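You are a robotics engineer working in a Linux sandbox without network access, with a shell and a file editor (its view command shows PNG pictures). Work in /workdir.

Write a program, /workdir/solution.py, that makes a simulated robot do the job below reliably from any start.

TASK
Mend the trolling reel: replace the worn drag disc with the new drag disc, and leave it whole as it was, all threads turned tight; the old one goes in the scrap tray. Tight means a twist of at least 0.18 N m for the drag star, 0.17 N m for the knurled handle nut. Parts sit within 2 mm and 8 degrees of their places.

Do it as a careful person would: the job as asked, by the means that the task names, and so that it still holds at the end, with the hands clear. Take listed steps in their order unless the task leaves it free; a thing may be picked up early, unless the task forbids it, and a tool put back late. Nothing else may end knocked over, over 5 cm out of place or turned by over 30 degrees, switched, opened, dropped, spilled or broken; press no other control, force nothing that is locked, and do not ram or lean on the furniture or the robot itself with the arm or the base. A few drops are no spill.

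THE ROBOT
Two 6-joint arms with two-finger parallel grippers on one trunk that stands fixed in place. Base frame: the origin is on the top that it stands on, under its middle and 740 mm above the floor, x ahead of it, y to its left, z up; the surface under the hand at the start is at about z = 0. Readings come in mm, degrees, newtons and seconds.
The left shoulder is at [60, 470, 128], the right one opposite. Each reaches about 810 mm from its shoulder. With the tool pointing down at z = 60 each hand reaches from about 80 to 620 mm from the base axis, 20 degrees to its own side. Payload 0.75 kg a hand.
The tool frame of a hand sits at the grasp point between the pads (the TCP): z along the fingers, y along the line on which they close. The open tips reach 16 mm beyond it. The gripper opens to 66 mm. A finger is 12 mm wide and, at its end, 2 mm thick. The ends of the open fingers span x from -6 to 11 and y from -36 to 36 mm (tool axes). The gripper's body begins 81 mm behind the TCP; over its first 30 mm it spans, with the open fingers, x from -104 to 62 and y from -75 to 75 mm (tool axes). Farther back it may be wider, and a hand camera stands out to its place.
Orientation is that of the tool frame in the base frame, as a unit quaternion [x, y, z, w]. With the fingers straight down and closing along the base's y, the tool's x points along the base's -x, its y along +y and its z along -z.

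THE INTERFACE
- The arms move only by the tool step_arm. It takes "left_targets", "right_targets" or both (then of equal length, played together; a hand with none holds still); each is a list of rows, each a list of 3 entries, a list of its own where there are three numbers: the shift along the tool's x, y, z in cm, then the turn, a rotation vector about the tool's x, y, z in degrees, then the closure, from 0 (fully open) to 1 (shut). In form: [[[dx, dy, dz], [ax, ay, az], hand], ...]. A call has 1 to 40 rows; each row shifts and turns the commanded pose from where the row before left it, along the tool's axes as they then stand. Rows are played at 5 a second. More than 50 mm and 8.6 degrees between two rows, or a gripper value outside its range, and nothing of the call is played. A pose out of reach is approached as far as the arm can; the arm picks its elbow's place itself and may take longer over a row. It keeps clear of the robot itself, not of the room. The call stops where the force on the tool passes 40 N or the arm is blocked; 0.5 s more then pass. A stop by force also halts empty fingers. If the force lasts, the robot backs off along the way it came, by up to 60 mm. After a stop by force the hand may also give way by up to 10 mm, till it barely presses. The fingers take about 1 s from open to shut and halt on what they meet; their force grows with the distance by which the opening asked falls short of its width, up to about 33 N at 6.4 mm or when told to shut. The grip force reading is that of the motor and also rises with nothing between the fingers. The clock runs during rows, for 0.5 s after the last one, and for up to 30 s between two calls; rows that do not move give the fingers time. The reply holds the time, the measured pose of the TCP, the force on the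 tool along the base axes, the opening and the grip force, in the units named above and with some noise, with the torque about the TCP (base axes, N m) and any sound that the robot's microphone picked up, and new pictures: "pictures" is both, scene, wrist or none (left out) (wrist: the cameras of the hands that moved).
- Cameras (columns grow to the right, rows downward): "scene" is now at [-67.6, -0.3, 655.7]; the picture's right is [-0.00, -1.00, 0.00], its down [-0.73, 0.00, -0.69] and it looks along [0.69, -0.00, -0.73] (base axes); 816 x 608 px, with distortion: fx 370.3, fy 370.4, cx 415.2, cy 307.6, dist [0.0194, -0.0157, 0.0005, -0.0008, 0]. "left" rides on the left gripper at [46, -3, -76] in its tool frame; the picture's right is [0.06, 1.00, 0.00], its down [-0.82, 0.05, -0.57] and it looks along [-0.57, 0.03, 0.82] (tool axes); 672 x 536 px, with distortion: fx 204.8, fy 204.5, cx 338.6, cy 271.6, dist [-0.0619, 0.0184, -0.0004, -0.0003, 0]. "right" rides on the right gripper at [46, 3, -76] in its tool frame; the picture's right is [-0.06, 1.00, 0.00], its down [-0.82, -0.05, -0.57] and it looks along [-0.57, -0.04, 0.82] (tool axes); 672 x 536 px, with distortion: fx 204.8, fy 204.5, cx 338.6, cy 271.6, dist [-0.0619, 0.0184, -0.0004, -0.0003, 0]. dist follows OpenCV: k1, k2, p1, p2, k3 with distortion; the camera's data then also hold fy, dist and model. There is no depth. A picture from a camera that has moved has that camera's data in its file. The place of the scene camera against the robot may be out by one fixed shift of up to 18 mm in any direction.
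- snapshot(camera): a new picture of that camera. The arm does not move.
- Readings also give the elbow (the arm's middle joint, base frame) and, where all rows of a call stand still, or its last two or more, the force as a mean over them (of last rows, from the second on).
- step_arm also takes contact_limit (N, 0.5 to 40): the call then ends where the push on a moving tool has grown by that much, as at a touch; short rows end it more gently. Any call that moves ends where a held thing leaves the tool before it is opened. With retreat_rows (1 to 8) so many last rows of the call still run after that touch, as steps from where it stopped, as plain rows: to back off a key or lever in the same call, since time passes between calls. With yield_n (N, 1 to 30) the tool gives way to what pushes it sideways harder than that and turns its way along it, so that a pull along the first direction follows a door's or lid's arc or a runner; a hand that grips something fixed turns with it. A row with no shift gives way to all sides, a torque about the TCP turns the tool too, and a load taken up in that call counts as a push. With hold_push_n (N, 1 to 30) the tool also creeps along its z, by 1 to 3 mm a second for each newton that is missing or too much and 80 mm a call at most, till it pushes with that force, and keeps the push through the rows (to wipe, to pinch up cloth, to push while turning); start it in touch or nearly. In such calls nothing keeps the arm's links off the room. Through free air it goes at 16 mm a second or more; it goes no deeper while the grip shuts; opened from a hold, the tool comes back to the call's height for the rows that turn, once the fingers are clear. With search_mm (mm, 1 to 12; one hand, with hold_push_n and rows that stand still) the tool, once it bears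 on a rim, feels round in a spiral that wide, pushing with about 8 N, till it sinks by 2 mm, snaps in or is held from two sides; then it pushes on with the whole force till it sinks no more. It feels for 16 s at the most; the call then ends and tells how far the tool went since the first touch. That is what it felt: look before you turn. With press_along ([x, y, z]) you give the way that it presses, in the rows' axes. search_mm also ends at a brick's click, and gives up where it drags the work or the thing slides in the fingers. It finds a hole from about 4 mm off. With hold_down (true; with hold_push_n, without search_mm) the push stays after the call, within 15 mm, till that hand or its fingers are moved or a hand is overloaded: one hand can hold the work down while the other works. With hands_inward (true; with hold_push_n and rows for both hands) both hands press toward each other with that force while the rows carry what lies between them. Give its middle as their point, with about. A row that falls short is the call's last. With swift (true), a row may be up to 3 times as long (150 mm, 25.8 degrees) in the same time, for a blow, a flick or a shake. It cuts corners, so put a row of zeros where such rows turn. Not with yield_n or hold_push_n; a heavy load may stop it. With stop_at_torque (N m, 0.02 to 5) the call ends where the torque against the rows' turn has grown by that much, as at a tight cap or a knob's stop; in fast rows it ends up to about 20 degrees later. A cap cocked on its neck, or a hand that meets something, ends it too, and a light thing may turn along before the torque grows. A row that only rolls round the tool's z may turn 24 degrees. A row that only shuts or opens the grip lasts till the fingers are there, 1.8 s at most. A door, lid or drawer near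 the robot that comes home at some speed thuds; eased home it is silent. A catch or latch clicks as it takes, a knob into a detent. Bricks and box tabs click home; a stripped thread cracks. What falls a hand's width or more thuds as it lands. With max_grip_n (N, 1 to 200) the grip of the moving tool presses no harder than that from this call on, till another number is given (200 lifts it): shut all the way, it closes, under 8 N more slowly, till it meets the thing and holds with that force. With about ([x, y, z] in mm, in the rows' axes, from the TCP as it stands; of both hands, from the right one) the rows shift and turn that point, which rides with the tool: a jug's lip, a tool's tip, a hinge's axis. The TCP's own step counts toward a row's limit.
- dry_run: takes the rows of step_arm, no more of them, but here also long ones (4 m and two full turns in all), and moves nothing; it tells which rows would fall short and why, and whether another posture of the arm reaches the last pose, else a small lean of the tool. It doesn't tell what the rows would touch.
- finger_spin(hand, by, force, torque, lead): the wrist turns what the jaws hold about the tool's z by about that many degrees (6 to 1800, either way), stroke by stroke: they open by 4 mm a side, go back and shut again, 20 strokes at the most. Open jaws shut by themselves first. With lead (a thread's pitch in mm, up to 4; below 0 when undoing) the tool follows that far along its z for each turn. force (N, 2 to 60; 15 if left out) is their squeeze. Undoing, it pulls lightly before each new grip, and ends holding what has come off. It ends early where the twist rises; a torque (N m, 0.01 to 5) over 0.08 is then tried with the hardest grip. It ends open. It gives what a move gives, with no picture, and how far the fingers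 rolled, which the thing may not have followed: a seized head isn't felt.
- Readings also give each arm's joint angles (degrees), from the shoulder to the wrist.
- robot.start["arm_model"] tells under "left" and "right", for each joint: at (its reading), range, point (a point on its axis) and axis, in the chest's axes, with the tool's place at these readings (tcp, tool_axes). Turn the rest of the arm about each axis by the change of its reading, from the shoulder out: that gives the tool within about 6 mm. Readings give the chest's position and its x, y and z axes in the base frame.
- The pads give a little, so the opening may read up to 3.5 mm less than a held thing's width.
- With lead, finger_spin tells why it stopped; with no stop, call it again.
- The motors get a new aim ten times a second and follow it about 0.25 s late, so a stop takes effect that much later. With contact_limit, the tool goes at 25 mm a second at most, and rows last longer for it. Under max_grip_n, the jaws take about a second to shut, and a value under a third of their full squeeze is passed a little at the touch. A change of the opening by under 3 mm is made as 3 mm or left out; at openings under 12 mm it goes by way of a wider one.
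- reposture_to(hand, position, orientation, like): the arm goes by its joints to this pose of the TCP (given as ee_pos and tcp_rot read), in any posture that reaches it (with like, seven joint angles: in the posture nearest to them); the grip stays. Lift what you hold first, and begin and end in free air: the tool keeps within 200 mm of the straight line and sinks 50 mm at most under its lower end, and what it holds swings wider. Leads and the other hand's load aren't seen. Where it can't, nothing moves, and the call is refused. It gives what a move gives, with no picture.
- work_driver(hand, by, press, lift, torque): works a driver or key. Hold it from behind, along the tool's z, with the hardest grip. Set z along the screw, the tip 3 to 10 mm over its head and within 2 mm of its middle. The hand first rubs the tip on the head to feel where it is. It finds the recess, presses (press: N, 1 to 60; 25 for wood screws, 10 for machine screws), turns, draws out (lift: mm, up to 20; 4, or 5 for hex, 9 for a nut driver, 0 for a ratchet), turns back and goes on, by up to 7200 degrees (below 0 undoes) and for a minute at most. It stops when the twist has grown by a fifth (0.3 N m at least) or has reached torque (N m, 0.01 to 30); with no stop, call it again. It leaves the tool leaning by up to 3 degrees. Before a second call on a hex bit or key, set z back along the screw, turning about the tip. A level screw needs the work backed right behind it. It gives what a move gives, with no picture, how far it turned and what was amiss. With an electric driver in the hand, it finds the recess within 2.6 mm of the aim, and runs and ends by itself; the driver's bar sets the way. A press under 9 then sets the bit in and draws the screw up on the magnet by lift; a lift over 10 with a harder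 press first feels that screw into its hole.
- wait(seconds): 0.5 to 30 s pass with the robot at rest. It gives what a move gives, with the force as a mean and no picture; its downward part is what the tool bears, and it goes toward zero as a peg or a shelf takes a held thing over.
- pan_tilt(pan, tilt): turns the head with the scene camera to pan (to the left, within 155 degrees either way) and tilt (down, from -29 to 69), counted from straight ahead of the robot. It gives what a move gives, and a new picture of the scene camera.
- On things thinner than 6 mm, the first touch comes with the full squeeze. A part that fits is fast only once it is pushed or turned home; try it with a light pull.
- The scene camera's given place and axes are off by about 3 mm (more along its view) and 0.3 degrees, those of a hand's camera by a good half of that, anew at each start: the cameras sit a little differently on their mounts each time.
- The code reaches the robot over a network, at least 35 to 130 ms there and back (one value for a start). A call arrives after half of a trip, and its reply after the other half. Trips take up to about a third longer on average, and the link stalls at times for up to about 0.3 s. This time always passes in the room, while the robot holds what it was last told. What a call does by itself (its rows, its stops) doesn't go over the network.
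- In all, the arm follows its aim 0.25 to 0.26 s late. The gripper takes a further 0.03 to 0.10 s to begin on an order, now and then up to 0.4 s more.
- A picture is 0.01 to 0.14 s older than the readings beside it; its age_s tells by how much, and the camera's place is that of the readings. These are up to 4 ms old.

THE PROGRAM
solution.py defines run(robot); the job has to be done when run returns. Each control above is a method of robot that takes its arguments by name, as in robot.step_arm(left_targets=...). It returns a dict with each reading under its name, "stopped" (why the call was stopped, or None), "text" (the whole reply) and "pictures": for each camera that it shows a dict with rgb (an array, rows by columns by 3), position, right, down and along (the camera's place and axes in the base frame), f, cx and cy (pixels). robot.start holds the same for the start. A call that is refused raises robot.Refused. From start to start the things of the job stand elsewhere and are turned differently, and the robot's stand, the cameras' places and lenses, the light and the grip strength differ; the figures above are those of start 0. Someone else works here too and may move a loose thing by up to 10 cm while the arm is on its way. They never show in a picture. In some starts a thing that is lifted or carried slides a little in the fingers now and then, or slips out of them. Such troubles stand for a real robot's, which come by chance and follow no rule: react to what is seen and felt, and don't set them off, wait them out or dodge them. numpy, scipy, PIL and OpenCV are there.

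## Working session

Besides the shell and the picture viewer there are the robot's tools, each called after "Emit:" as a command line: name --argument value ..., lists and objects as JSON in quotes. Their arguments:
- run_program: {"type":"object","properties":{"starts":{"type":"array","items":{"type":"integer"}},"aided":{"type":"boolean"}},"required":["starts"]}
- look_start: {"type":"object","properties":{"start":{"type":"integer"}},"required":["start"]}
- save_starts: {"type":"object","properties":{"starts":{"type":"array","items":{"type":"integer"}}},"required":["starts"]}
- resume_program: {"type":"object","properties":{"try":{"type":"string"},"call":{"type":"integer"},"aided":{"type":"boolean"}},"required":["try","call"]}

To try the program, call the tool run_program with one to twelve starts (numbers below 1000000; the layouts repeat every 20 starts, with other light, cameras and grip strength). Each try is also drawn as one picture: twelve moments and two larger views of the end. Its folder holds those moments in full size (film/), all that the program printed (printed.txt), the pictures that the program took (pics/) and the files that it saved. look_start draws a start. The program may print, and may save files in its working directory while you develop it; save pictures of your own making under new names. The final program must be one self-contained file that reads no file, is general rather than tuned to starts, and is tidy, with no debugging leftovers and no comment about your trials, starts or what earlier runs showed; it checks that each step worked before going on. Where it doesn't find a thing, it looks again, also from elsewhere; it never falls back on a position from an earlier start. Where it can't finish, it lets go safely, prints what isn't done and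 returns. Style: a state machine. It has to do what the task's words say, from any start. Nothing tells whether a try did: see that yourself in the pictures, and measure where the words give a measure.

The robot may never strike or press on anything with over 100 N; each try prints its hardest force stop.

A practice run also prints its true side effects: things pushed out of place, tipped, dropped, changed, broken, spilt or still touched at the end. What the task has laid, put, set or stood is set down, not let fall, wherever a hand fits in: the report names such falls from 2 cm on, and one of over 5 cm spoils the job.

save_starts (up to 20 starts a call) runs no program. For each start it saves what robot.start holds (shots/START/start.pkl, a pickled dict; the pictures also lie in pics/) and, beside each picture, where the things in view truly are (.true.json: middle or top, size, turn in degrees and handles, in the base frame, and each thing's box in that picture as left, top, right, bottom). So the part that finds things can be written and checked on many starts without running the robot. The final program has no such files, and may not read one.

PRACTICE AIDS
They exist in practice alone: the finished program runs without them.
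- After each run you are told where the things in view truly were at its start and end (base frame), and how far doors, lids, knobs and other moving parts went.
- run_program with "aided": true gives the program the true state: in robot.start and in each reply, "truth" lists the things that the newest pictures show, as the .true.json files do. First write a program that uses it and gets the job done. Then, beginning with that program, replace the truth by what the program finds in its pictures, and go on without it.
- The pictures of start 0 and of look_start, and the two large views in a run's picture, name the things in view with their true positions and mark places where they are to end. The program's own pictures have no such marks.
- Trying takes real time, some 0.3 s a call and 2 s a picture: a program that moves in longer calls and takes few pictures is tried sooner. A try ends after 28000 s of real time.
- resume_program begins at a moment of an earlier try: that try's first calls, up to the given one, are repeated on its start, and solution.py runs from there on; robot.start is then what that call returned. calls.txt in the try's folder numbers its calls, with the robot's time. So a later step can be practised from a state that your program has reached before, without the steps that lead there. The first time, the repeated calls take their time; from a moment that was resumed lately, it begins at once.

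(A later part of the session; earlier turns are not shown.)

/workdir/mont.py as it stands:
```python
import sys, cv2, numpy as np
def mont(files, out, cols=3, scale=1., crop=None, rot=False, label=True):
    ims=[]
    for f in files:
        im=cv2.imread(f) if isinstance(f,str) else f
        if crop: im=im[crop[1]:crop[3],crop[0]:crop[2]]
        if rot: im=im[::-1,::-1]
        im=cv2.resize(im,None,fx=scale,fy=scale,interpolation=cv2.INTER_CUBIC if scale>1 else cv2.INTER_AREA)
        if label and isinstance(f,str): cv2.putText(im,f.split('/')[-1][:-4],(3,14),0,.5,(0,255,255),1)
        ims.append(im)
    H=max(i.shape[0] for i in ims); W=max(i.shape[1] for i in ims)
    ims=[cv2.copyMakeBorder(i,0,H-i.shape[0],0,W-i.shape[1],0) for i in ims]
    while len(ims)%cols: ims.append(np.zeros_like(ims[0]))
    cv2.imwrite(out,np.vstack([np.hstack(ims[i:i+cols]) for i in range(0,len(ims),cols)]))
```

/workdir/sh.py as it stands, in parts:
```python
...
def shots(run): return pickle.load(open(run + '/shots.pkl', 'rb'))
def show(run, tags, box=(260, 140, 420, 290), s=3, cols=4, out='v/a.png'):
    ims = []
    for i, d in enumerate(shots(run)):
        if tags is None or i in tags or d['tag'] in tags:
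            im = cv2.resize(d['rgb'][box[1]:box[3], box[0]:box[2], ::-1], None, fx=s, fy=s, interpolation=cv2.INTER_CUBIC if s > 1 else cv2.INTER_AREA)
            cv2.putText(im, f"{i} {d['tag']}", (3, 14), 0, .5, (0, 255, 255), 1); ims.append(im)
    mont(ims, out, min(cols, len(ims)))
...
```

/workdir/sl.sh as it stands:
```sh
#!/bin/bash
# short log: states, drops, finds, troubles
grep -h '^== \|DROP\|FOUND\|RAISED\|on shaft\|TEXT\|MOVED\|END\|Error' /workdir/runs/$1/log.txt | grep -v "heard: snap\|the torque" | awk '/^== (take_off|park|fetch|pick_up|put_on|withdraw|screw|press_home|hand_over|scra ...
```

Emit:
run_program --starts '[41,42,43,44,45,46]' --aided true

```text
start 41: the program ran to its end; ended at 972 s after 571 calls; force stops 1, the hardest at 40 N; side effects: none; picture: runs/032_start41/film.png
truly, at the start (base frame, mm): new drag disc middle [205.0, -83.0, 19.0], turned -85.0 degrees; drag spring stack middle [250.0, 50.0, 118.0], turned -90.0 degrees; crank handle middle [250.0, 50.0, 160.0], turned -90.0 degrees; gear cover middle [250.0, 50.0, 99.0], turned -90.0 degrees; drag star middle [250.0, 50.0, 138.0], turned -90.0 degrees; knurled handle nut middle [250.0, 50.0, 160.0], turned -90.0 degrees; scrap tray top [196.0, -238.0, 4.0], turned -97.0 degrees; white stand middle [205.0, -83.0, 8.0], turned -85.0 degrees; scrap tray middle [196.0, -238.0, 11.0], turned -97.0 degrees; leaflet middle [593.0, 63.0, 133.0], turned -107.0 degrees
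truly, at the end (base frame, mm): main gear middle [250.0, 50.0, 92.0], turned -90.0 degrees; new drag disc middle [270.0, -45.0, 7.0], turned -61.0 degrees; pressure plate middle [164.0, 149.0, 6.0], turned -70.0 degrees; drag spring stack middle [210.0, 186.0, 4.0], turned -83.0 degrees; spacer sleeve middle [256.0, 197.0, 6.0], turned -91.0 degrees; crank handle middle [304.0, 243.0, 15.0], turned -90.0 degrees; gear cover middle [413.0, 159.0, 11.0], turned -90.0 degrees; drag star middle [375.0, 243.0, 5.0], turned 2.0 degrees; knurled handle nut middle [353.0, 310.0, 8.0], turned -22.0 degrees; worn drag disc middle [200.0, -236.0, 7.0], turned -74.0 degrees; scrap tray top [197.0, -238.0, 4.0], turned -97.0 degrees; scrap tray middle [197.0, -238.0, 11.0], turned -97.0 degrees
Stopped, because the right hand was stopped on its way. Not done: the new disc is not refitted; the pressure plate is not refitted; the gear cover is not refitted; the spring stack is not refitted; the spacer sleeve is not refitted; the drag star is not refitted; the crank is not refitted; the handle nut is not refitted.

start 42: the program ran to its end; ended at 1463 s after 898 calls; force stops 0; side effects: none; picture: runs/032_start42/film.png
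truly, at the start (base frame, mm): new drag disc middle [161.0, -95.0, 19.0], turned -74.0 degrees; drag spring stack middle [200.0, 100.0, 118.0], turned -90.0 degrees; spacer sleeve middle [200.0, 100.0, 128.0], turned -90.0 degrees; crank handle middle [200.0, 100.0, 160.0], turned -90.0 degrees; gear cover middle [200.0, 100.0, 99.0], turned -90.0 degrees; drag star middle [200.0, 100.0, 138.0], turned -90.0 degrees; knurled handle nut middle [200.0, 100.0, 160.0], turned -90.0 degrees; scrap tray top [328.0, -52.0, 4.0], turned -64.0 degrees; leaflet middle [568.0, 118.0, 133.0], turned -106.0 degrees; reel grease tub middle [620.0, -420.0, 23.0], turned -90.0 degrees
truly, at the end (base frame, mm): drag spring stack middle [200.0, 100.0, 118.0], turned -75.0 degrees; crank handle middle [200.0, 100.0, 160.0], turned 90.0 degrees; gear cover middle [200.0, 100.0, 99.0], turned -4.0 degrees; drag star middle [200.0, 100.0, 138.0], turned 90.0 degrees; knurled handle nut middle [200.0, 100.0, 160.0], turned -34.0 degrees; worn drag disc middle [326.0, -58.0, 7.0], turned -86.0 degrees; scrap tray top [329.0, -55.0, 4.0], turned -64.0 degrees; reel grease tub middle [620.0, -420.0, 23.0], turned -90.0 degrees
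The new drag disc is fitted, the threads are tight and the worn disc lies in the scrap tray.

start 43: the program ran to its end; ended at 2956 s after 1082 calls; force stops 0; side effects: none; picture: runs/032_start43/film.png
truly, at the start (base frame, mm): new drag disc middle [231.0, 86.0, 19.0], turned -90.0 degrees; drag spring stack middle [300.0, 200.0, 118.0], turned -90.0 degrees; crank handle middle [300.0, 200.0, 160.0], turned -90.0 degrees; gear cover middle [300.0, 200.0, 99.0], turned -90.0 degrees; drag star middle [300.0, 200.0, 138.0], turned -90.0 degrees; knurled handle nut middle [300.0, 200.0, 160.0], turned -90.0 degrees; scrap tray top [318.0, -80.0, 4.0], turned -115.0 degrees; white stand middle [231.0, 86.0, 8.0], turned -90.0 degrees; leaflet middle [561.0, 134.0, 133.0], turned -99.0 degrees
truly, at the end (base frame, mm): new drag disc middle [231.0, 86.0, 19.0], turned -90.0 degrees; pressure plate middle [300.0, 200.0, 108.0], turned -90.0 degrees; drag spring stack middle [300.0, 200.0, 118.0], turned -90.0 degrees; spacer sleeve middle [300.0, 200.0, 128.0], turned -90.0 degrees; crank handle middle [366.0, 381.0, 15.0], turned -93.0 degrees; gear cover middle [300.0, 200.0, 99.0], turned -90.0 degrees; drag star middle [382.0, 327.0, 21.0], turned 43.0 degrees; knurled handle nut middle [379.0, 484.0, 8.0], turned -26.0 degrees; scrap tray top [318.0, -80.0, 4.0], turned -115.0 degrees
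Stopped, because the right hand was stopped on its way. Not done: the new disc is not refitted; the drag star is not refitted; the crank is not refitted; the handle nut is not refitted; the worn disc is not in the scrap tray.

start 44: the program ran to its end; ended at 3198 s after 922 calls; force stops 0; side effects: none; picture: runs/032_start44/film.png
truly, at the start (base frame, mm): new drag disc middle [356.0, -13.0, 19.0], turned -66.0 degrees; drag spring stack middle [300.0, 150.0, 118.0], turned -90.0 degrees; crank handle middle [300.0, 150.0, 160.0], turned -90.0 degrees; gear cover middle [300.0, 150.0, 99.0], turned -90.0 degrees; drag star middle [300.0, 150.0, 138.0], turned -90.0 degrees; knurled handle nut middle [300.0, 150.0, 160.0], turned -90.0 degrees; scrap tray top [367.0, -166.0, 4.0], turned -61.0 degrees; leaflet middle [535.0, 182.0, 133.0], turned -90.0 degrees; white stand middle [356.0, -13.0, 8.0], turned -66.0 degrees; scrap tray middle [367.0, -166.0, 11.0], turned -61.0 degrees
truly, at the end (base frame, mm): drag spring stack middle [300.0, 150.0, 118.0], turned -91.0 degrees; crank handle middle [432.0, 186.0, 17.0], turned -90.0 degrees; gear cover middle [300.0, 150.0, 99.0], turned -90.0 degrees; drag star middle [300.0, 150.0, 138.0], turned -18.0 degrees; knurled handle nut middle [391.0, 423.0, 8.0], turned -8.0 degrees; worn drag disc middle [369.0, -166.0, 7.0], turned -110.0 degrees; scrap tray top [367.0, -166.0, 4.0], turned -61.0 degrees; scrap tray middle [367.0, -166.0, 11.0], turned -61.0 degrees
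Stopped, because the left hand was stopped on its way. Not done: the crank is not refitted; the handle nut is not refitted.

start 45: the program ran to its end; ended at 751 s after 462 calls; force stops 0; side effects: none; picture: runs/032_start45/film.png
truly, at the start (base frame, mm): new drag disc middle [327.0, -55.0, 19.0], turned -87.0 degrees; drag spring stack middle [250.0, 100.0, 118.0], turned -90.0 degrees; crank handle middle [250.0, 100.0, 160.0], turned -90.0 degrees; gear cover middle [250.0, 100.0, 99.0], turned -90.0 degrees; drag star middle [250.0, 100.0, 138.0], turned -90.0 degrees; knurled handle nut middle [250.0, 100.0, 160.0], turned -90.0 degrees; scrap tray top [248.0, -180.0, 4.0], turned -109.0 degrees; leaflet middle [514.0, 129.0, 133.0], turned -81.0 degrees; white stand middle [327.0, -55.0, 8.0], turned -87.0 degrees; scrap tray middle [248.0, -180.0, 11.0], turned -109.0 degrees
truly, at the end (base frame, mm): new drag disc middle [327.0, -55.0, 19.0], turned -87.0 degrees; drag spring stack middle [250.0, 100.0, 118.0], turned -90.0 degrees; crank handle middle [363.0, 545.0, 15.0], turned -17.0 degrees; gear cover middle [250.0, 100.0, 99.0], turned -90.0 degrees; drag star middle [250.0, 100.0, 138.0], turned -90.0 degrees; knurled handle nut middle [321.0, 290.0, 8.0], turned -18.0 degrees; scrap tray top [248.0, -180.0, 4.0], turned -109.0 degrees; leaflet middle [514.0, 129.0, 133.0], turned -81.0 degrees; scrap tray middle [248.0, -180.0, 11.0], turned -109.0 degrees
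Stopped, because there is no free place for the crank. Not done: the new disc is not refitted; the crank is not refitted; the handle nut is not refitted; the worn disc is not in the scrap tray.

start 46: the program ran to its end; ended at 1472 s after 973 calls; force stops 0; side effects: none; picture: runs/032_start46/film.png
truly, at the start (base frame, mm): new drag disc middle [270.0, -13.0, 19.0], turned -78.0 degrees; drag spring stack middle [300.0, 150.0, 118.0], turned -90.0 degrees; crank handle middle [300.0, 150.0, 160.0], turned -90.0 degrees; gear cover middle [300.0, 150.0, 99.0], turned -90.0 degrees; drag star middle [300.0, 150.0, 138.0], turned -90.0 degrees; knurled handle nut middle [300.0, 150.0, 160.0], turned -90.0 degrees; scrap tray top [236.0, -127.0, 4.0], turned -106.0 degrees; leaflet middle [609.0, 182.0, 133.0], turned -84.0 degrees; white stand middle [270.0, -13.0, 8.0], turned -78.0 degrees
truly, at the end (base frame, mm): drag spring stack middle [300.0, 150.0, 118.0], turned -3.0 degrees; crank handle middle [300.0, 150.0, 160.0], turned 90.0 degrees; gear cover middle [300.0, 150.0, 99.0], turned -90.0 degrees; drag star middle [300.0, 150.0, 138.0], turned 44.0 degrees; knurled handle nut middle [300.0, 150.0, 160.0], turned 179.0 degrees; worn drag disc middle [237.0, -126.0, 7.0], turned -110.0 degrees; scrap tray top [236.0, -127.0, 4.0], turned -106.0 degrees; scrap tray middle [236.0, -127.0, 11.0], turned -106.0 degrees
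The new drag disc is fitted, the threads are tight and the worn disc lies in the scrap tray.
```

```bash
cd /workdir; ./sl.sh 032_start41 | head -40;  echo; ./sl.sh 032_start45 | head -24
```

```text
== survey  [] call 0 t 0
  .. take_off:handle park:handle take_off:crank park:crank take_off:drag park:drag take_off:spacer park:spacer take_off:spring park:spring take_off:gear
    TEXT 240 ['heard: pop']
  .. park:gear take_off:pressure park:pressure take_off:worn
  DROP worn disc at [ -0.2  -0.  174.7]
    TEXT 289 ['heard: thud']
  RAISED Trouble('the worn disc has slipped') p [238.8  55.2 194.5] lean [-0.3 -0.1] yaw 0.2 w 0.0 f [ 2.8 -5.6 -1.1] tw -0.02
  .. recover:worn
== search worn disc [left] call 291 t 442
    on shaft #40 [236.4  56.   96. ] | true [236.4 56 96] yaw -90 tilt 0
  .. take_off:worn hand_over:worn fetch:worn pick_up:worn scrap:worn fetch:new pick_up:new hand_over:new fetch:new pick_up:new park:new
  DROP new disc at [ 18.8 -86.3 136. ]
    TEXT 412 ['heard: thud']
  RAISED Trouble('the new disc has slipped') p [253.6 -28.2 153.9] lean [ -0.  -14.9] yaw -15.2 w 0.0 f [  4.  -13.9   1. ] tw -0.11
  .. recover:new
== search new disc [left] call 414 t 632
    on shaft #63 [236.4  56.   96. ] | true [256.4 -39 -2] yaw -61 tilt 12
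  .. take_off:new
  RAISED Trouble('the fingers do not close on the new disc') p [239.7  55.9 112.2] lean [ 0.  -0.1] yaw -0.0 w 52.5 f [-1.5  2.8  1.2] tw 0.09
  .. recover:new
== search new disc [left] call 432 t 655
    on shaft #66 [236.4  56.  107.4] | true [256.4 -39 -2] yaw -61 tilt 12
  .. take_off:new
  RAISED Trouble('the fingers do not close on the new disc') p [239.1  55.9 122.9] lean [0.1 0.1] yaw 0.1 w 52.0 f [ 2.2 -6.5  1.1] tw -0.08
  .. recover:new
== search new disc [left] call 445 t 673
    on shaft #69 None | true [256.4 -39 -2] yaw -61 tilt 12
  FOUND 0.00 [257.9 -40.4  10. ] tilt 0 yaw 2 true [256.4 -39 -2] yaw -61 tilt 12
  .. fetch:new pick_up:new
    TEXT 468 ['stopped in row 9 (right hand): the force on the tool passed its limit at 40 N (the readings are from after the stop); the commanded pose is now the measure
  RAISED Trouble('the fingers do not close on the new disc') p [258.9 -22.9  54.2] lean [-1.2 -4.6] yaw 95.0 w 53.0 f [-3.6 -4.2 36.9] tw -0.25
  .. recover:new
== search new disc [right] call 472 t 745
    on shaft #75 None 0.70 | 0.76 true [256.4 -39 -2] yaw -61 tilt 12
  FOUND 0.00 [257.9 -40.8  10. ] tilt 0 yaw 1 true [256.4 -39 -2] yaw -61 tilt 12
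  .. fetch:new pick_up:new
  RAISED Trouble('the fingers do not close on the new disc') p [256.7 -41.8  28.8] lean [  0.  -15.1] yaw 45.2 w 52.5 f [-0.6  0.9 -3.3] tw 0.13
  .. recover:new
== search new disc [left] call 493 t 788
    on shaft #80 None 0.72 | 0.62 true [256.4 -39 -2] yaw -61 tilt 12

== survey  [] call 0 t 0
  .. take_off:handle park:handle take_off:crank park:crank
  DROP crank at [ 46.9 158.6  76.4]
  RAISED Trouble('the crank has slipped') p [302.3 260.6  90.9] lean [-0.3 -0.4] yaw -100.9 w 0.0 f [ 0.2 -1.   2.5] tw -0.05
  .. recover:crank
== search crank [left] call 118 t 188
    on shaft #12 None 0.69 | 0.66 true [256.4 104 145] yaw -90 tilt 0
  FOUND 0.00 [252.2 272.5   9.4] tilt 92 yaw -77 true [235.4 268 -1] yaw -77 tilt 92
  .. fetch:crank pick_up:crank park:crank
  RAISED Trouble('there is no free place for the crank') p [344.  385.2  84.9] lean [ 0.2 44.1] yaw 73.5 w 16.3 f [ 7.9  2.3 -3.6] tw 0.17
  .. recover:crank park:crank
  RAISED Trouble('there is no free place for the crank') p [344.5 386.   84.8] lean [-0.1 43.7] yaw 73.5 w 16.3 f [ 7.8  1.7 -3.6] tw 0.14
  .. recover:crank park:crank
  RAISED Trouble('there is no free place for the crank') p [342.9 385.8  85.5] lean [ 0.2 44.3] yaw 73.5 w 16.3 f [ 7.7  2.5 -3.4] tw 0.08
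  .. recover:crank park:crank
  RAISED Trouble('there is no free place for the crank') p [343.7 386.1  84.7] lean [-0. 44.] yaw 73.3 w 16.3 f [ 7.7  1.9 -4. ] tw 0.14
  .. recover:crank park:crank
  RAISED Trouble('there is no free place for the crank') p [343.8 384.7  86.3] lean [-0.1 43.9] yaw 73.2 w 16.3 f [ 7.3  1.6 -3.5] tw -0.03
  .. recover:crank park:crank
  RAISED Trouble('there is no free place for the crank') p [416.9 527.3  83.7] lean [-0.2 44.2] yaw 73.1 w 16.3 f [-8.2 -4.2  0.3] tw 0.08
  .. recover:crank park:crank
  RAISED Trouble('there is no free place for the crank') p [416.4 527.5  83.8] lean [ 0.1 43.9] yaw 72.5 w 16.3 f [-8.4 -4.5  0.2] tw 0.07
  .. recover:crank park:crank
  RAISED Trouble('there is no free place for the crank') p [417.  528.3  83.3] lean [-0.2 44.3] yaw 72.2 w 16.3 f [-8.1 -4.5  0.5] tw 0.09
```

```bash
cd /workdir; ./sl.sh 032_start41 200 | sed -n 41,52p; echo; grep -v 'reel #' runs/032_start41/log.txt | sed -n '/FOUND/,$p' | head -22 | cut -c1-200
```

```text
    TEXT 566 ["right hand out of reach, approached as far as the arm can: row 20 (row 20: the arm would meet the robot's body; short by 17.0 mm and 3.0 degrees)"]
  RAISED Trouble('the right hand was stopped on its way') p [  79.1 -529.3  231.2] lean [-1.8  5. ] yaw -72.0 w 66.0 f [ 2.2 -1.4  3.7] tw 0.07
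  .. recover:new
== search new disc [right] call 566 t 967
    on shaft #115 None | true [256.4 -39 -2] yaw -61 tilt 12
    TEXT 567 ["right hand out of reach, approached as far as the arm can: row 1 (row 1: the arm would meet the robot's body; short by 12.0 mm and 0.0 degrees)"]
  RAISED Trouble('the right hand was stopped on its way') p [  78.4 -528.6  231.1] lean [-1.8  5.2] yaw -72.0 w 66.0 f [2.6 0.7 0.9] tw 0.06
  .. recover:new
== search new disc [right] call 567 t 968
    on shaft #115 None | true [256.4 -39 -2] yaw -61 tilt 12
    TEXT 568 ["right hand out of reach, approached as far as the arm can: row 1 (row 1: the arm would meet the robot's body; short by 14.0 mm and 0.0 degrees)"]
  RAISED Trouble('the right hand was stopped on its way') p [  78.4 -528.6  231. ] lean [-1.8  5.2] yaw -72.1 w 66.0 f [0.7 0.1 0.3] tw -0.01

  FOUND 0.00 [257.9 -40.4  10. ] tilt 0 yaw 2 true [256.4 -39 -2] yaw -61 tilt 12
== fetch new disc [left] call 457 t 716
    locate #74 new disc r 20 at [257.8 -40.1   5.7] off [-0.2  0.4 -4.3] rot [ 0.  -0.   2.4] 0.70 | 0.75 true [256.4 -39 -2] yaw -61 tilt 12
    locate #75 new disc r 20 at [258.1 -39.7   5. ] off [ 0.3  0.4 -5. ] rot [ 0.1 -0.1  3.4] 0.70 | 0.76 true [256.4 -39 -2] yaw -61 tilt 12
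== pick_up new disc [right] call 463 t 731
    TEXT 468 ['stopped in row 9 (right hand): the force on the tool passed its limit at 40 N (the readings are from after the stop); the commanded pose is now the measured one']
  close False [0.0] err [ 1.1 13.8 27.7] p [258.9 -22.9  54.2] lean [-1.2 -4.6] yaw 95.0 w 53.0 f [-3.6 -4.2 36.9] tw -0.25
  RAISED Trouble('the fingers do not close on the new disc') p [258.9 -22.9  54.2] lean [-1.2 -4.6] yaw 95.0 w 53.0 f [-3.6 -4.2 36.9] tw -0.25
== recover new disc [right] call 472 t 745
== search new disc [right] call 472 t 745
    on shaft #75 None 0.70 | 0.76 true [256.4 -39 -2] yaw -61 tilt 12
    likeliest #76 [257.9 -40.4   0. ] 70  1.49 [258.3 -39.    2.9] tilt 0 yaw -2 true [256.4 -39 -2] yaw -61 tilt 12
    likeliest #77 [258.3 -39.    5.9] 20  1.46 [256.7 -38.   -1.3] tilt 0 yaw 0 true [256.4 -39 -2] yaw -61 tilt 12
    likeliest #77 [258.3 -39.    5.9] 20 askew 1.58 [259.6 -39.9   6. ] tilt 12 yaw -3 true [256.4 -39 -2] yaw -61 tilt 12
    likeliest #78 [258.3 -39.    5.9] 20  1.58 [257.9 -40.8   7.8] tilt 0 yaw 1 true [256.4 -39 -2] yaw -61 tilt 12
    likeliest #78 [258.3 -39.    5.9] 20 askew 1.65 [258.6 -40.3   6.2] tilt 9 yaw -1 true [256.4 -39 -2] yaw -61 tilt 12
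  FOUND 0.00 [257.9 -40.8  10. ] tilt 0 yaw 1 true [256.4 -39 -2] yaw -61 tilt 12
== fetch new disc [right] call 479 t 761
    locate #79 new disc r 20 at [257.8 -40.4   6.7] off [-0.1  0.4 -3.3] rot [ 0.1 -0.1 -0.3] 0.78 | 0.77 true [256.4 -39 -2] yaw -61 tilt 12
    locate #80 new disc r 20 at [257.1 -40.2   6.4] off [-0.7  0.1 -3.6] rot [ 0.4  0.1 -0.7] 0.72 | 0.62 true [256.4 -39 -2] yaw -61 tilt 12
== pick_up new disc [left] call 485 t 778
  close False [0.0] err [ 0.3 -0.9  0.8] p [256.7 -41.8  28.8] lean [  0.  -15.1] yaw 45.2 w 52.5 f [-0.6  0.9 -3.3] tw 0.13
```

```bash
cd /workdir; ./sl.sh 032_start43 190 | head -44
```

```text
== survey  [] call 0 t 0
  .. take_off:handle park:handle take_off:crank park:crank take_off:drag park:drag
  DROP drag star at [ 84.  125.5  64.4]
  RAISED Trouble('the drag star has slipped') p [378.5 317.3  79.6] lean [0.5 0.3] yaw 121.5 w 0.0 f [ 0.1 -0.8  2.5] tw -0.10
  .. recover:drag
== search drag star [left] call 178 t 296
    on shaft #19 None 0.57 | 0.73 true [296.4 189 136] yaw 80 tilt 0
  FOUND 0.00 [380.1 316.    0. ] tilt 0 yaw 3 true [378.4 316 -10] yaw 43 tilt 48
  .. fetch:drag
  RAISED Trouble('the drag star is not where it was') p [375.1 314.5  81.5] lean [ 0.  -0.2] yaw -57.0 w 65.7 f [ 1.5 -0.6  4.1] tw -0.10
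  .. recover:drag
== search drag star [left] call 236 t 497
    on shaft #47 None 0.21 | 0.22 true [378.4 316 -10] yaw 43 tilt 48
  FOUND 0.00 [384.7 316.1  12.1] tilt 13 yaw 7 true [378.4 316 -10] yaw 43 tilt 48
  .. fetch:drag
  RAISED Trouble('the drag star is not where it was') p [382.  315.   93.8] lean [ 0.1 -0.2] yaw -53.3 w 65.7 f [ 9.1 -3.7 -1.3] tw -0.12
  .. recover:drag
== search drag star [left] call 281 t 666
    on shaft #69 None 0.23 | 0.25 true [378.4 316 -10] yaw 43 tilt 48
  FOUND 0.00 [499.6 -15.2   9. ] tilt 180 yaw 1 true [378.4 316 -10] yaw 43 tilt 48
  .. fetch:drag
  RAISED Trouble('no hand gets at the drag star') p [ 540.8 -579.   105. ] lean [0.2 0.6] yaw -12.9 w 66.0 f [-12.7   2.7  -1.7] tw 0.13
  .. recover:drag
== search drag star [right] call 449 t 1128
    on shaft #152 None | true [378.4 316 -10] yaw 43 tilt 48
    TEXT 533 ["left hand out of reach, approached as far as the arm can: row 8 (row 8: the arm would meet the robot's body; short by 16.0 mm and 6.0 degrees)"]
  RAISED Trouble('the left hand was stopped on its way') p [ 77.6 526.6 240.7] lean [-0.3  0.8] yaw 80.0 w 65.7 f [3.2 1.4 4.2] tw -0.14
  .. recover:drag
== search drag star [left] call 533 t 1408
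    on shaft #193 None | true [378.4 316 -10] yaw 43 tilt 48
    TEXT 617 ["right hand out of reach, approached as far as the arm can: row 16 (row 16: the arm would meet the robot's body; short by 2.0 mm and 4.0 degrees)"]
  RAISED Trouble('the right hand was stopped on its way') p [  75.1 -530.5  238.5] lean [0.6 0.3] yaw -67.1 w 66.0 f [ 1.   4.2 -6.6] tw 0.03
  .. recover:drag
== search drag star [right] call 617 t 1629
    on shaft #234 None | true [378.4 316 -10] yaw 43 tilt 48
    TEXT 709 ["left hand out of reach, approached as far as the arm can: row 7 (row 7: the arm would meet the robot's body; short by 5.0 mm and 2.0 degrees)"]
  RAISED Trouble('the left hand was stopped on its way') p [ 82.1 529.5 242.9] lean [-0.9 -0.1] yaw 76.6 w 65.7 f [1. 1. 4.] tw 0.08
  .. recover:drag
== search drag star [left] call 709 t 1930
    on shaft #279 None | true [378.4 316 -10] yaw 43 tilt 48
    TEXT 844 ["left hand out of reach, approached as far as the arm can: row 8 (row 8: the arm would meet the robot's body; short by 13.0 mm and 5.0 degrees)"]
  RAISED Trouble('the left hand was stopped on its way') p [ 76.4 521.9 243.6] lean [-0.5 -1.1] yaw 80.4 w 65.7 f [2.6 1.4 4.5] tw -0.02
  .. recover:drag
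== search drag star [left] call 844 t 2319
```

```bash
cd /workdir; grep -v 'reel #' runs/032_start45/log.txt | sed -n '/FOUND/,$p' | head -24 | cut -c1-170; ./sl.sh 032_start44 190 | head -20; python - <<'E'
from sh import *
S=shots('runs/032_start45'); k=[i for i,d in enumerate(S) if 'park crank' in d['tag']]; print(k[:6])
show('runs/032_start45',k[1:3]+[k[1]-1],(0,0,672,536),.7,3)
E
```

```text
  FOUND 0.00 [252.2 272.5   9.4] tilt 92 yaw -77 true [235.4 268 -1] yaw -77 tilt 92
== fetch crank [left] call 125 t 229
    locate #16 crank r 20 at [252.  272.6  10.3] off [-0.3  0.1  0.8] rot [ 76.2 -61.6 -59.4] 0.72 | 0.66 true [235.4 268 -1] yaw -77 tilt 92
    locate #17 crank r 20 at [250.9 272.1  11.7] off [-1.  -0.5  2.3] rot [ 75.8 -62.3 -58.6] 0.61 | 0.78 true [235.4 268 -1] yaw -77 tilt 92
== pick_up crank [left] call 130 t 238
  close True [16.3] err [-0.3  2.  -0.1] p [238.4 218.8  18.2] lean [  0.1 -15.2] yaw 12.0 w 16.3 f [-0.3 -0.7  8. ] tw 0.00
    locate #18 crank r 12 NONE 0.25 | 0.00 true [234.4 271 34] yaw -78 tilt 92
    hold [-20.2  51.5  14.7] [ 59.4 -59.5 -74.9]
== park crank [left] call 136 t 244
  place [378. 456.   0.] [31.9 -0.1 44. ]
    locate #19 crank r 12 NONE 0.26 | 0.00 true [375.4 450 53] yaw -58 tilt 31
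    hold [-20.2  51.5  14.7] [ 59.4 -59.5 -74.9]
  place [354. 420.   0.] [72.2 -0.1 44. ]
    locate #20 crank r 12 NONE 0.26 | 0.00 true [350.4 415 48] yaw -18 tilt 31
    hold [-20.2  51.5  14.7] [ 59.4 -59.5 -74.9]
  place [402. 432.   0.] [72.4 -0.1 44. ]
    locate #21 crank r 12 NONE 0.26 | 0.00 true [399.4 427 51] yaw -17 tilt 31
    hold [-20.2  51.5  14.7] [ 59.4 -59.5 -74.9]
  place [378. 492.   0.] [72.9 -0.1 44. ]
    locate #22 crank r 12 NONE 0.26 | 0.00 true [375.4 488 50] yaw -17 tilt 32
    hold [-20.2  51.5  14.7] [ 59.4 -59.5 -74.9]
  place [342. 456.   0.] [73.4 -0.1 44. ]
    locate #23 crank r 12 NONE 0.24 | 0.00 true [338.4 451 52] yaw -16 tilt 31
    hold [-20.2  51.5  14.7] [ 59.4 -59.5 -74.9]
== survey  [] call 0 t 0
  .. take_off:handle park:handle
  DROP handle nut at [ 32.7 106.3 186.9]
    TEXT 96 ['heard: thud']
  RAISED Trouble('the handle nut has slipped') p [318.5 272.6 205.5] lean [0.4 0.1] yaw 113.4 w 0.0 f [-0.6  0.5 -0.5] tw 0.08
  .. recover:handle
== search handle nut [left] call 98 t 166
    on shaft #8 None 0.83 0.39 0.34 0.32 | 0.93 0.50 0.43 0.38 true [287.4 163 152] yaw -90 tilt 0
  FOUND 0.00 [311.3 267.3   0. ] tilt 0 yaw 1 true [310.4 267 0] yaw -8 tilt 7
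  .. fetch:handle pick_up:handle park:handle take_off:crank park:crank take_off:drag park:drag take_off:spacer park:spacer
  DROP spacer sleeve at [ 11.3  99.1 108.1]
    TEXT 238 ['heard: thud']
  RAISED Trouble('the spacer sleeve has slipped') p [303.4 263.  125.5] lean [ 0.2 -0. ] yaw -0.3 w 0.0 f [ 0.1  0.9 -0.2] tw 0.08
  .. recover:spacer
== search spacer sleeve [left] call 240 t 384
    on shaft #29 None 0.63 | 0.85 true [287.4 163 122] yaw -90 tilt 0
  FOUND 0.00 [239.4 266.8   0. ] tilt 0 yaw 0 true [237.4 265 0] yaw -3 tilt 0
  .. fetch:spacer pick_up:spacer park:spacer take_off:spring park:spring take_off:gear
    TEXT 313 ['heard: pop']
  .. park:gear take_off:pressure park:pressure take_off:worn hand_over:worn fetch:worn pick_up:worn scrap:worn fetch:new pick_up:new put_on:new withdraw:new fetch:pressure pick_up:pressure p
[19, 20, 21, 22, 23, 24]
```

View /workdir/v/a.png

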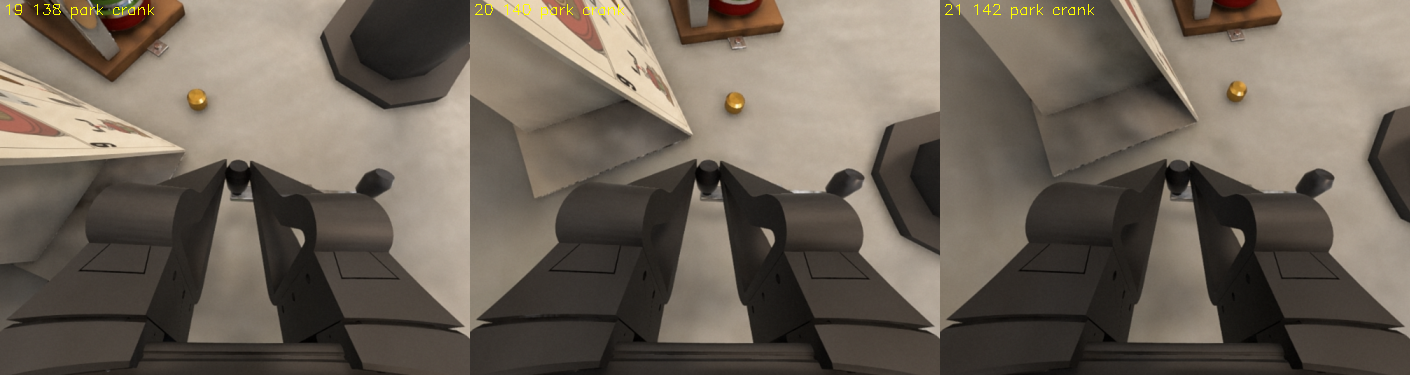

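```bash
cd /workdir; ./sl.sh 032_start44 2000 | sed -n 21,36p | sed 's/^\(.\{40\}\).*\(.\{130\}\)$/\1 ... \2/'; grep -v 'reel #' runs/032_start44/log.txt | sed -n '/DROP crank/,$p' | head -14 | cut -c1-170; for s in 42 46; do ./sl.sh 032_start$s | grep -v '^  \.\.\|TEXT.*heard\|== s\|on shaft.*None'; done
```

```text
  DROP crank at [  3.1   1.3 176.3]
    TEXT 683 ['heard: thud']
  RAISED Trouble('the crank has slipped') p [290.5 161.9 192.5] lean [-0.1  1. ] yaw -89.7 w 0.0 f [ 0.7 -0.9  0.6] tw 0.06
  .. recover:crank
== search crank [left] call 685 t 1016
    on shaft #101 [287.4 163.  145. ] | true [419.4 199 0] yaw -90 tilt 53
  .. take_off:crank
  RAISED Trouble('the fingers do not close on the crank') p [288.5 159.7 161.3] lean [ 0.1 -0.1] yaw -89.7 w 33.9 f [0.6 0.1 0.2] tw 0.04
  .. recover:crank
== search crank [left] call 698 t 1038
    on shaft #104 None | true [419.4 199 0] yaw -90 tilt 53
  FOUND 0.00 [405.9 199.3   9.4] tilt 92 yaw 90 true [419.4 199 0] yaw -90 tilt 53
  .. fetch:crank
  RAISED Trouble('no hand gets at the crank') p [426.5 181.6 248.6] lean [0. 0.] yaw -189.0 w 65.8 f [-11.9  10.1  -8.2] tw -0.09
  .. recover:crank
== search crank [left] call 717 t 1258
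  DROP crank at [  3.1   1.3 176.3]
    TEXT 683 ['heard: thud']
  RAISED Trouble('the crank has slipped') p [290.5 161.9 192.5] lean [-0.1  1. ] yaw -89.7 w 0.0 f [ 0.7 -0.9  0.6] tw 0.06
== recover crank [left] call 684 t 1014
== search crank [left] call 685 t 1016
    on shaft #101 [287.4 163.  145. ] | true [419.4 199 0] yaw -90 tilt 53
== take_off crank [left] call 688 t 1022
  close False [5.8] err [ 1.1 -0.3 -0.5] p [288.5 159.7 161.3] lean [ 0.1 -0.1] yaw -89.7 w 33.9 f [0.6 0.1 0.2] tw 0.04
  RAISED Trouble('the fingers do not close on the crank') p [288.5 159.7 161.3] lean [ 0.1 -0.1] yaw -89.7 w 33.9 f [0.6 0.1 0.2] tw 0.04
== recover crank [left] call 698 t 1038
== search crank [left] call 698 t 1038
    on shaft #104 None | true [419.4 199 0] yaw -90 tilt 53
    likeliest #105 [287.4 163.    0. ] 70  0.85 [327.  159.5 140.9] tilt 0 yaw -0 true [419.4 199 0] yaw -90 tilt 53
    likeliest #106 [287.4  63.    0. ] 70  none true [419.4 199 0] yaw -90 tilt 53
  DROP crank at [ 52.9  88.7 137.3]
  RAISED Trouble('the crank has slipped') p [261.8 194.3 153.7] lean [-0.5  0.3] yaw -90.1 w 0.0 f [-1.3  0.5 -0.2] tw -0.09
  FOUND 0.00 [337.3 329.    0. ] tilt 0 yaw 71 true [333.4 325 0] yaw 71 tilt 0
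  DROP drag star at [155.1 106.7  66.7]
  RAISED Trouble('the drag star has slipped') p [364.6 218.6  81.5] lean [0.1 0.6] yaw 92.4 w 0.0 f [ 0.8 -1.9  2.6] tw -0.10
  FOUND 0.00 [366. 215.   0.] tilt 0 yaw 34 true [362.4 213 0] yaw 3 tilt 0
  FOUND 0.00 [414.5 249.    0. ] tilt 0 yaw 32 true [410.4 248 0] yaw -58 tilt 0
  DROP gear cover at [  0.2 143.7  23.2]
  RAISED Trouble('the gear cover has slipped') p [211.3 253.   45.4] lean [0.2 0.1] yaw -0.0 w 0.0 f [ 0.5 -1.6 -0. ] tw -0.02
  FOUND 0.00 [209.7 254.5   0. ] tilt 0 yaw -2 true [207.4 253 0] yaw -90 tilt 0
  DROP pressure plate at [  0.7  -0.2 163.5]
  RAISED Trouble('the pressure plate has slipped') p [212.9 108.2 185.7] lean [ 0.  -0.2] yaw 0.3 w 0.0 f [ 1.9 -2.8 -2.7] tw 0.08
    on shaft #62 [209.4 109.  102. ] | true [209.4 109 102] yaw -90 tilt 0
  DROP worn disc at [ 10.6 -74.2 144. ]
  RAISED Trouble('the worn disc has slipped') p [223.6  34.2 161.1] lean [-0.5 -0.4] yaw -0.0 w 0.0 f [ 0.2 -0.9  0.7] tw -0.03
  FOUND 0.00 [231.6  18.    0. ] tilt 0 yaw -0 true [230.4 19 0] yaw -41 tilt 13
  DROP spacer sleeve at [ 42.   90.6 116.1]
  RAISED Trouble('the spacer sleeve has slipped') p [255.  199.1 136. ] lean [0.6 0.4] yaw 0.0 w 0.0 f [-0.7 -0.4  0.1] tw -0.05
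  FOUND 0.00 [267.1 204.6   0. ] tilt 0 yaw 1 true [264.4 204 0] yaw 16 tilt 180
== inspect handle nut [left] call 896 t 1456
== finish worn disc [left] call 898 t 1463
END call 898 t 1463.1
  DROP handle nut at [ 57.4 214.3  47.8]
  RAISED Trouble('the handle nut has slipped') p [358.1 363.3  66.2] lean [0.3 0.3] yaw 106.9 w 0.0 f [-0.6  0.3  2.8] tw 0.00
  FOUND 0.00 [360.6 358.9   0. ] tilt 0 yaw -3 true [357.4 355 0] yaw -13 tilt 0
  DROP drag star at [ 61.6 299.   43.4]
  RAISED Trouble('the drag star has slipped') p [363.7 447.2  59.6] lean [0.5 0.7] yaw 106.8 w 0.0 f [ 2.3 -0.1  0.7] tw 0.04
  FOUND 0.00 [356.7 451.1  16. ] tilt 0 yaw 54 true [356.4 444 -2] yaw 22 tilt 22
  RAISED Trouble('the drag star is not where it was') p [357.  443.8  46.6] lean [-0.1 -0.3] yaw -67.9 w 65.4 f [0.8 0.8 3.3] tw -0.01
  FOUND 0.00 [417.6 517.5   0. ] tilt 0 yaw 4 true [413.4 513 0] yaw 35 tilt 0
  DROP spring stack at [ -9.9 202.1  54.6]
  RAISED Trouble('the spring stack has slipped') p [294.8 347.   70.8] lean [-0.5  0. ] yaw 0.3 w 0.0 f [-1.2 -0.8 -0.7] tw -0.04
  FOUND 0.00 [294.1 346.5   0. ] tilt 0 yaw -1 true [291.4 346 0] yaw -89 tilt 0
  DROP pressure plate at [ 83.8 105.6  77.9]
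  RAISED Trouble('the pressure plate has slipped') p [387.8 247.5  99.6] lean [-0.6  0.2] yaw -64.5 w 0.0 f [-2.8  2.1 -0.8] tw 0.06
  FOUND 0.00 [387.6 252.5  12. ] tilt 180 yaw 1 true [383.4 251 0] yaw -154 tilt 0
  RAISED Trouble('the pressure plate is not where it was') p [393.5 253.6  34.7] lean [  0.5 -37.3] yaw -160.3 w 51.9 f [ 1.  -1.7  3. ] tw -0.14
  FOUND 0.00 [387.5 252.4  12. ] tilt 180 yaw 1 true [383.4 251 0] yaw -154 tilt 0
  RAISED Trouble('the pressure plate is not where it was') p [382.5 257.4  33.1] lean [  0.6 -37.3] yaw -45.0 w 51.9 f [1.  1.3 3.1] tw -0.05
  FOUND 0.00 [387.3 252.3   0. ] tilt 0 yaw 0 true [383.4 251 0] yaw -154 tilt 0
  DROP spacer sleeve at [  0.7   0.  129.8]
  RAISED Trouble('the spacer sleeve does not go down the shaft') p [308.2 144.8 147.3] lean [ 0.  -0.2] yaw 0.1 w 16.2 f [ 4.6 -5.5  5.7] tw -0.02
  FOUND 0.00 [304.8 276.9   0. ] tilt 0 yaw 0 true [302.4 276 0] yaw -69 tilt 0
  DROP crank at [ 44.6 162.7  74.9]
  RAISED Trouble('the crank has slipped') p [347.4 304.3  93. ] lean [ 0.4 -0.2] yaw -89.5 w 0.0 f [ 3.1 -1.3  1. ] tw -0.02
  FOUND 0.00 [347.4 307.9   0. ] tilt 0 yaw 90 true [345.4 307 0] yaw -90 tilt 0
== inspect handle nut [left] call 971 t 1465
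== finish worn disc [left] call 973 t 1472
END call 973 t 1471.7
```

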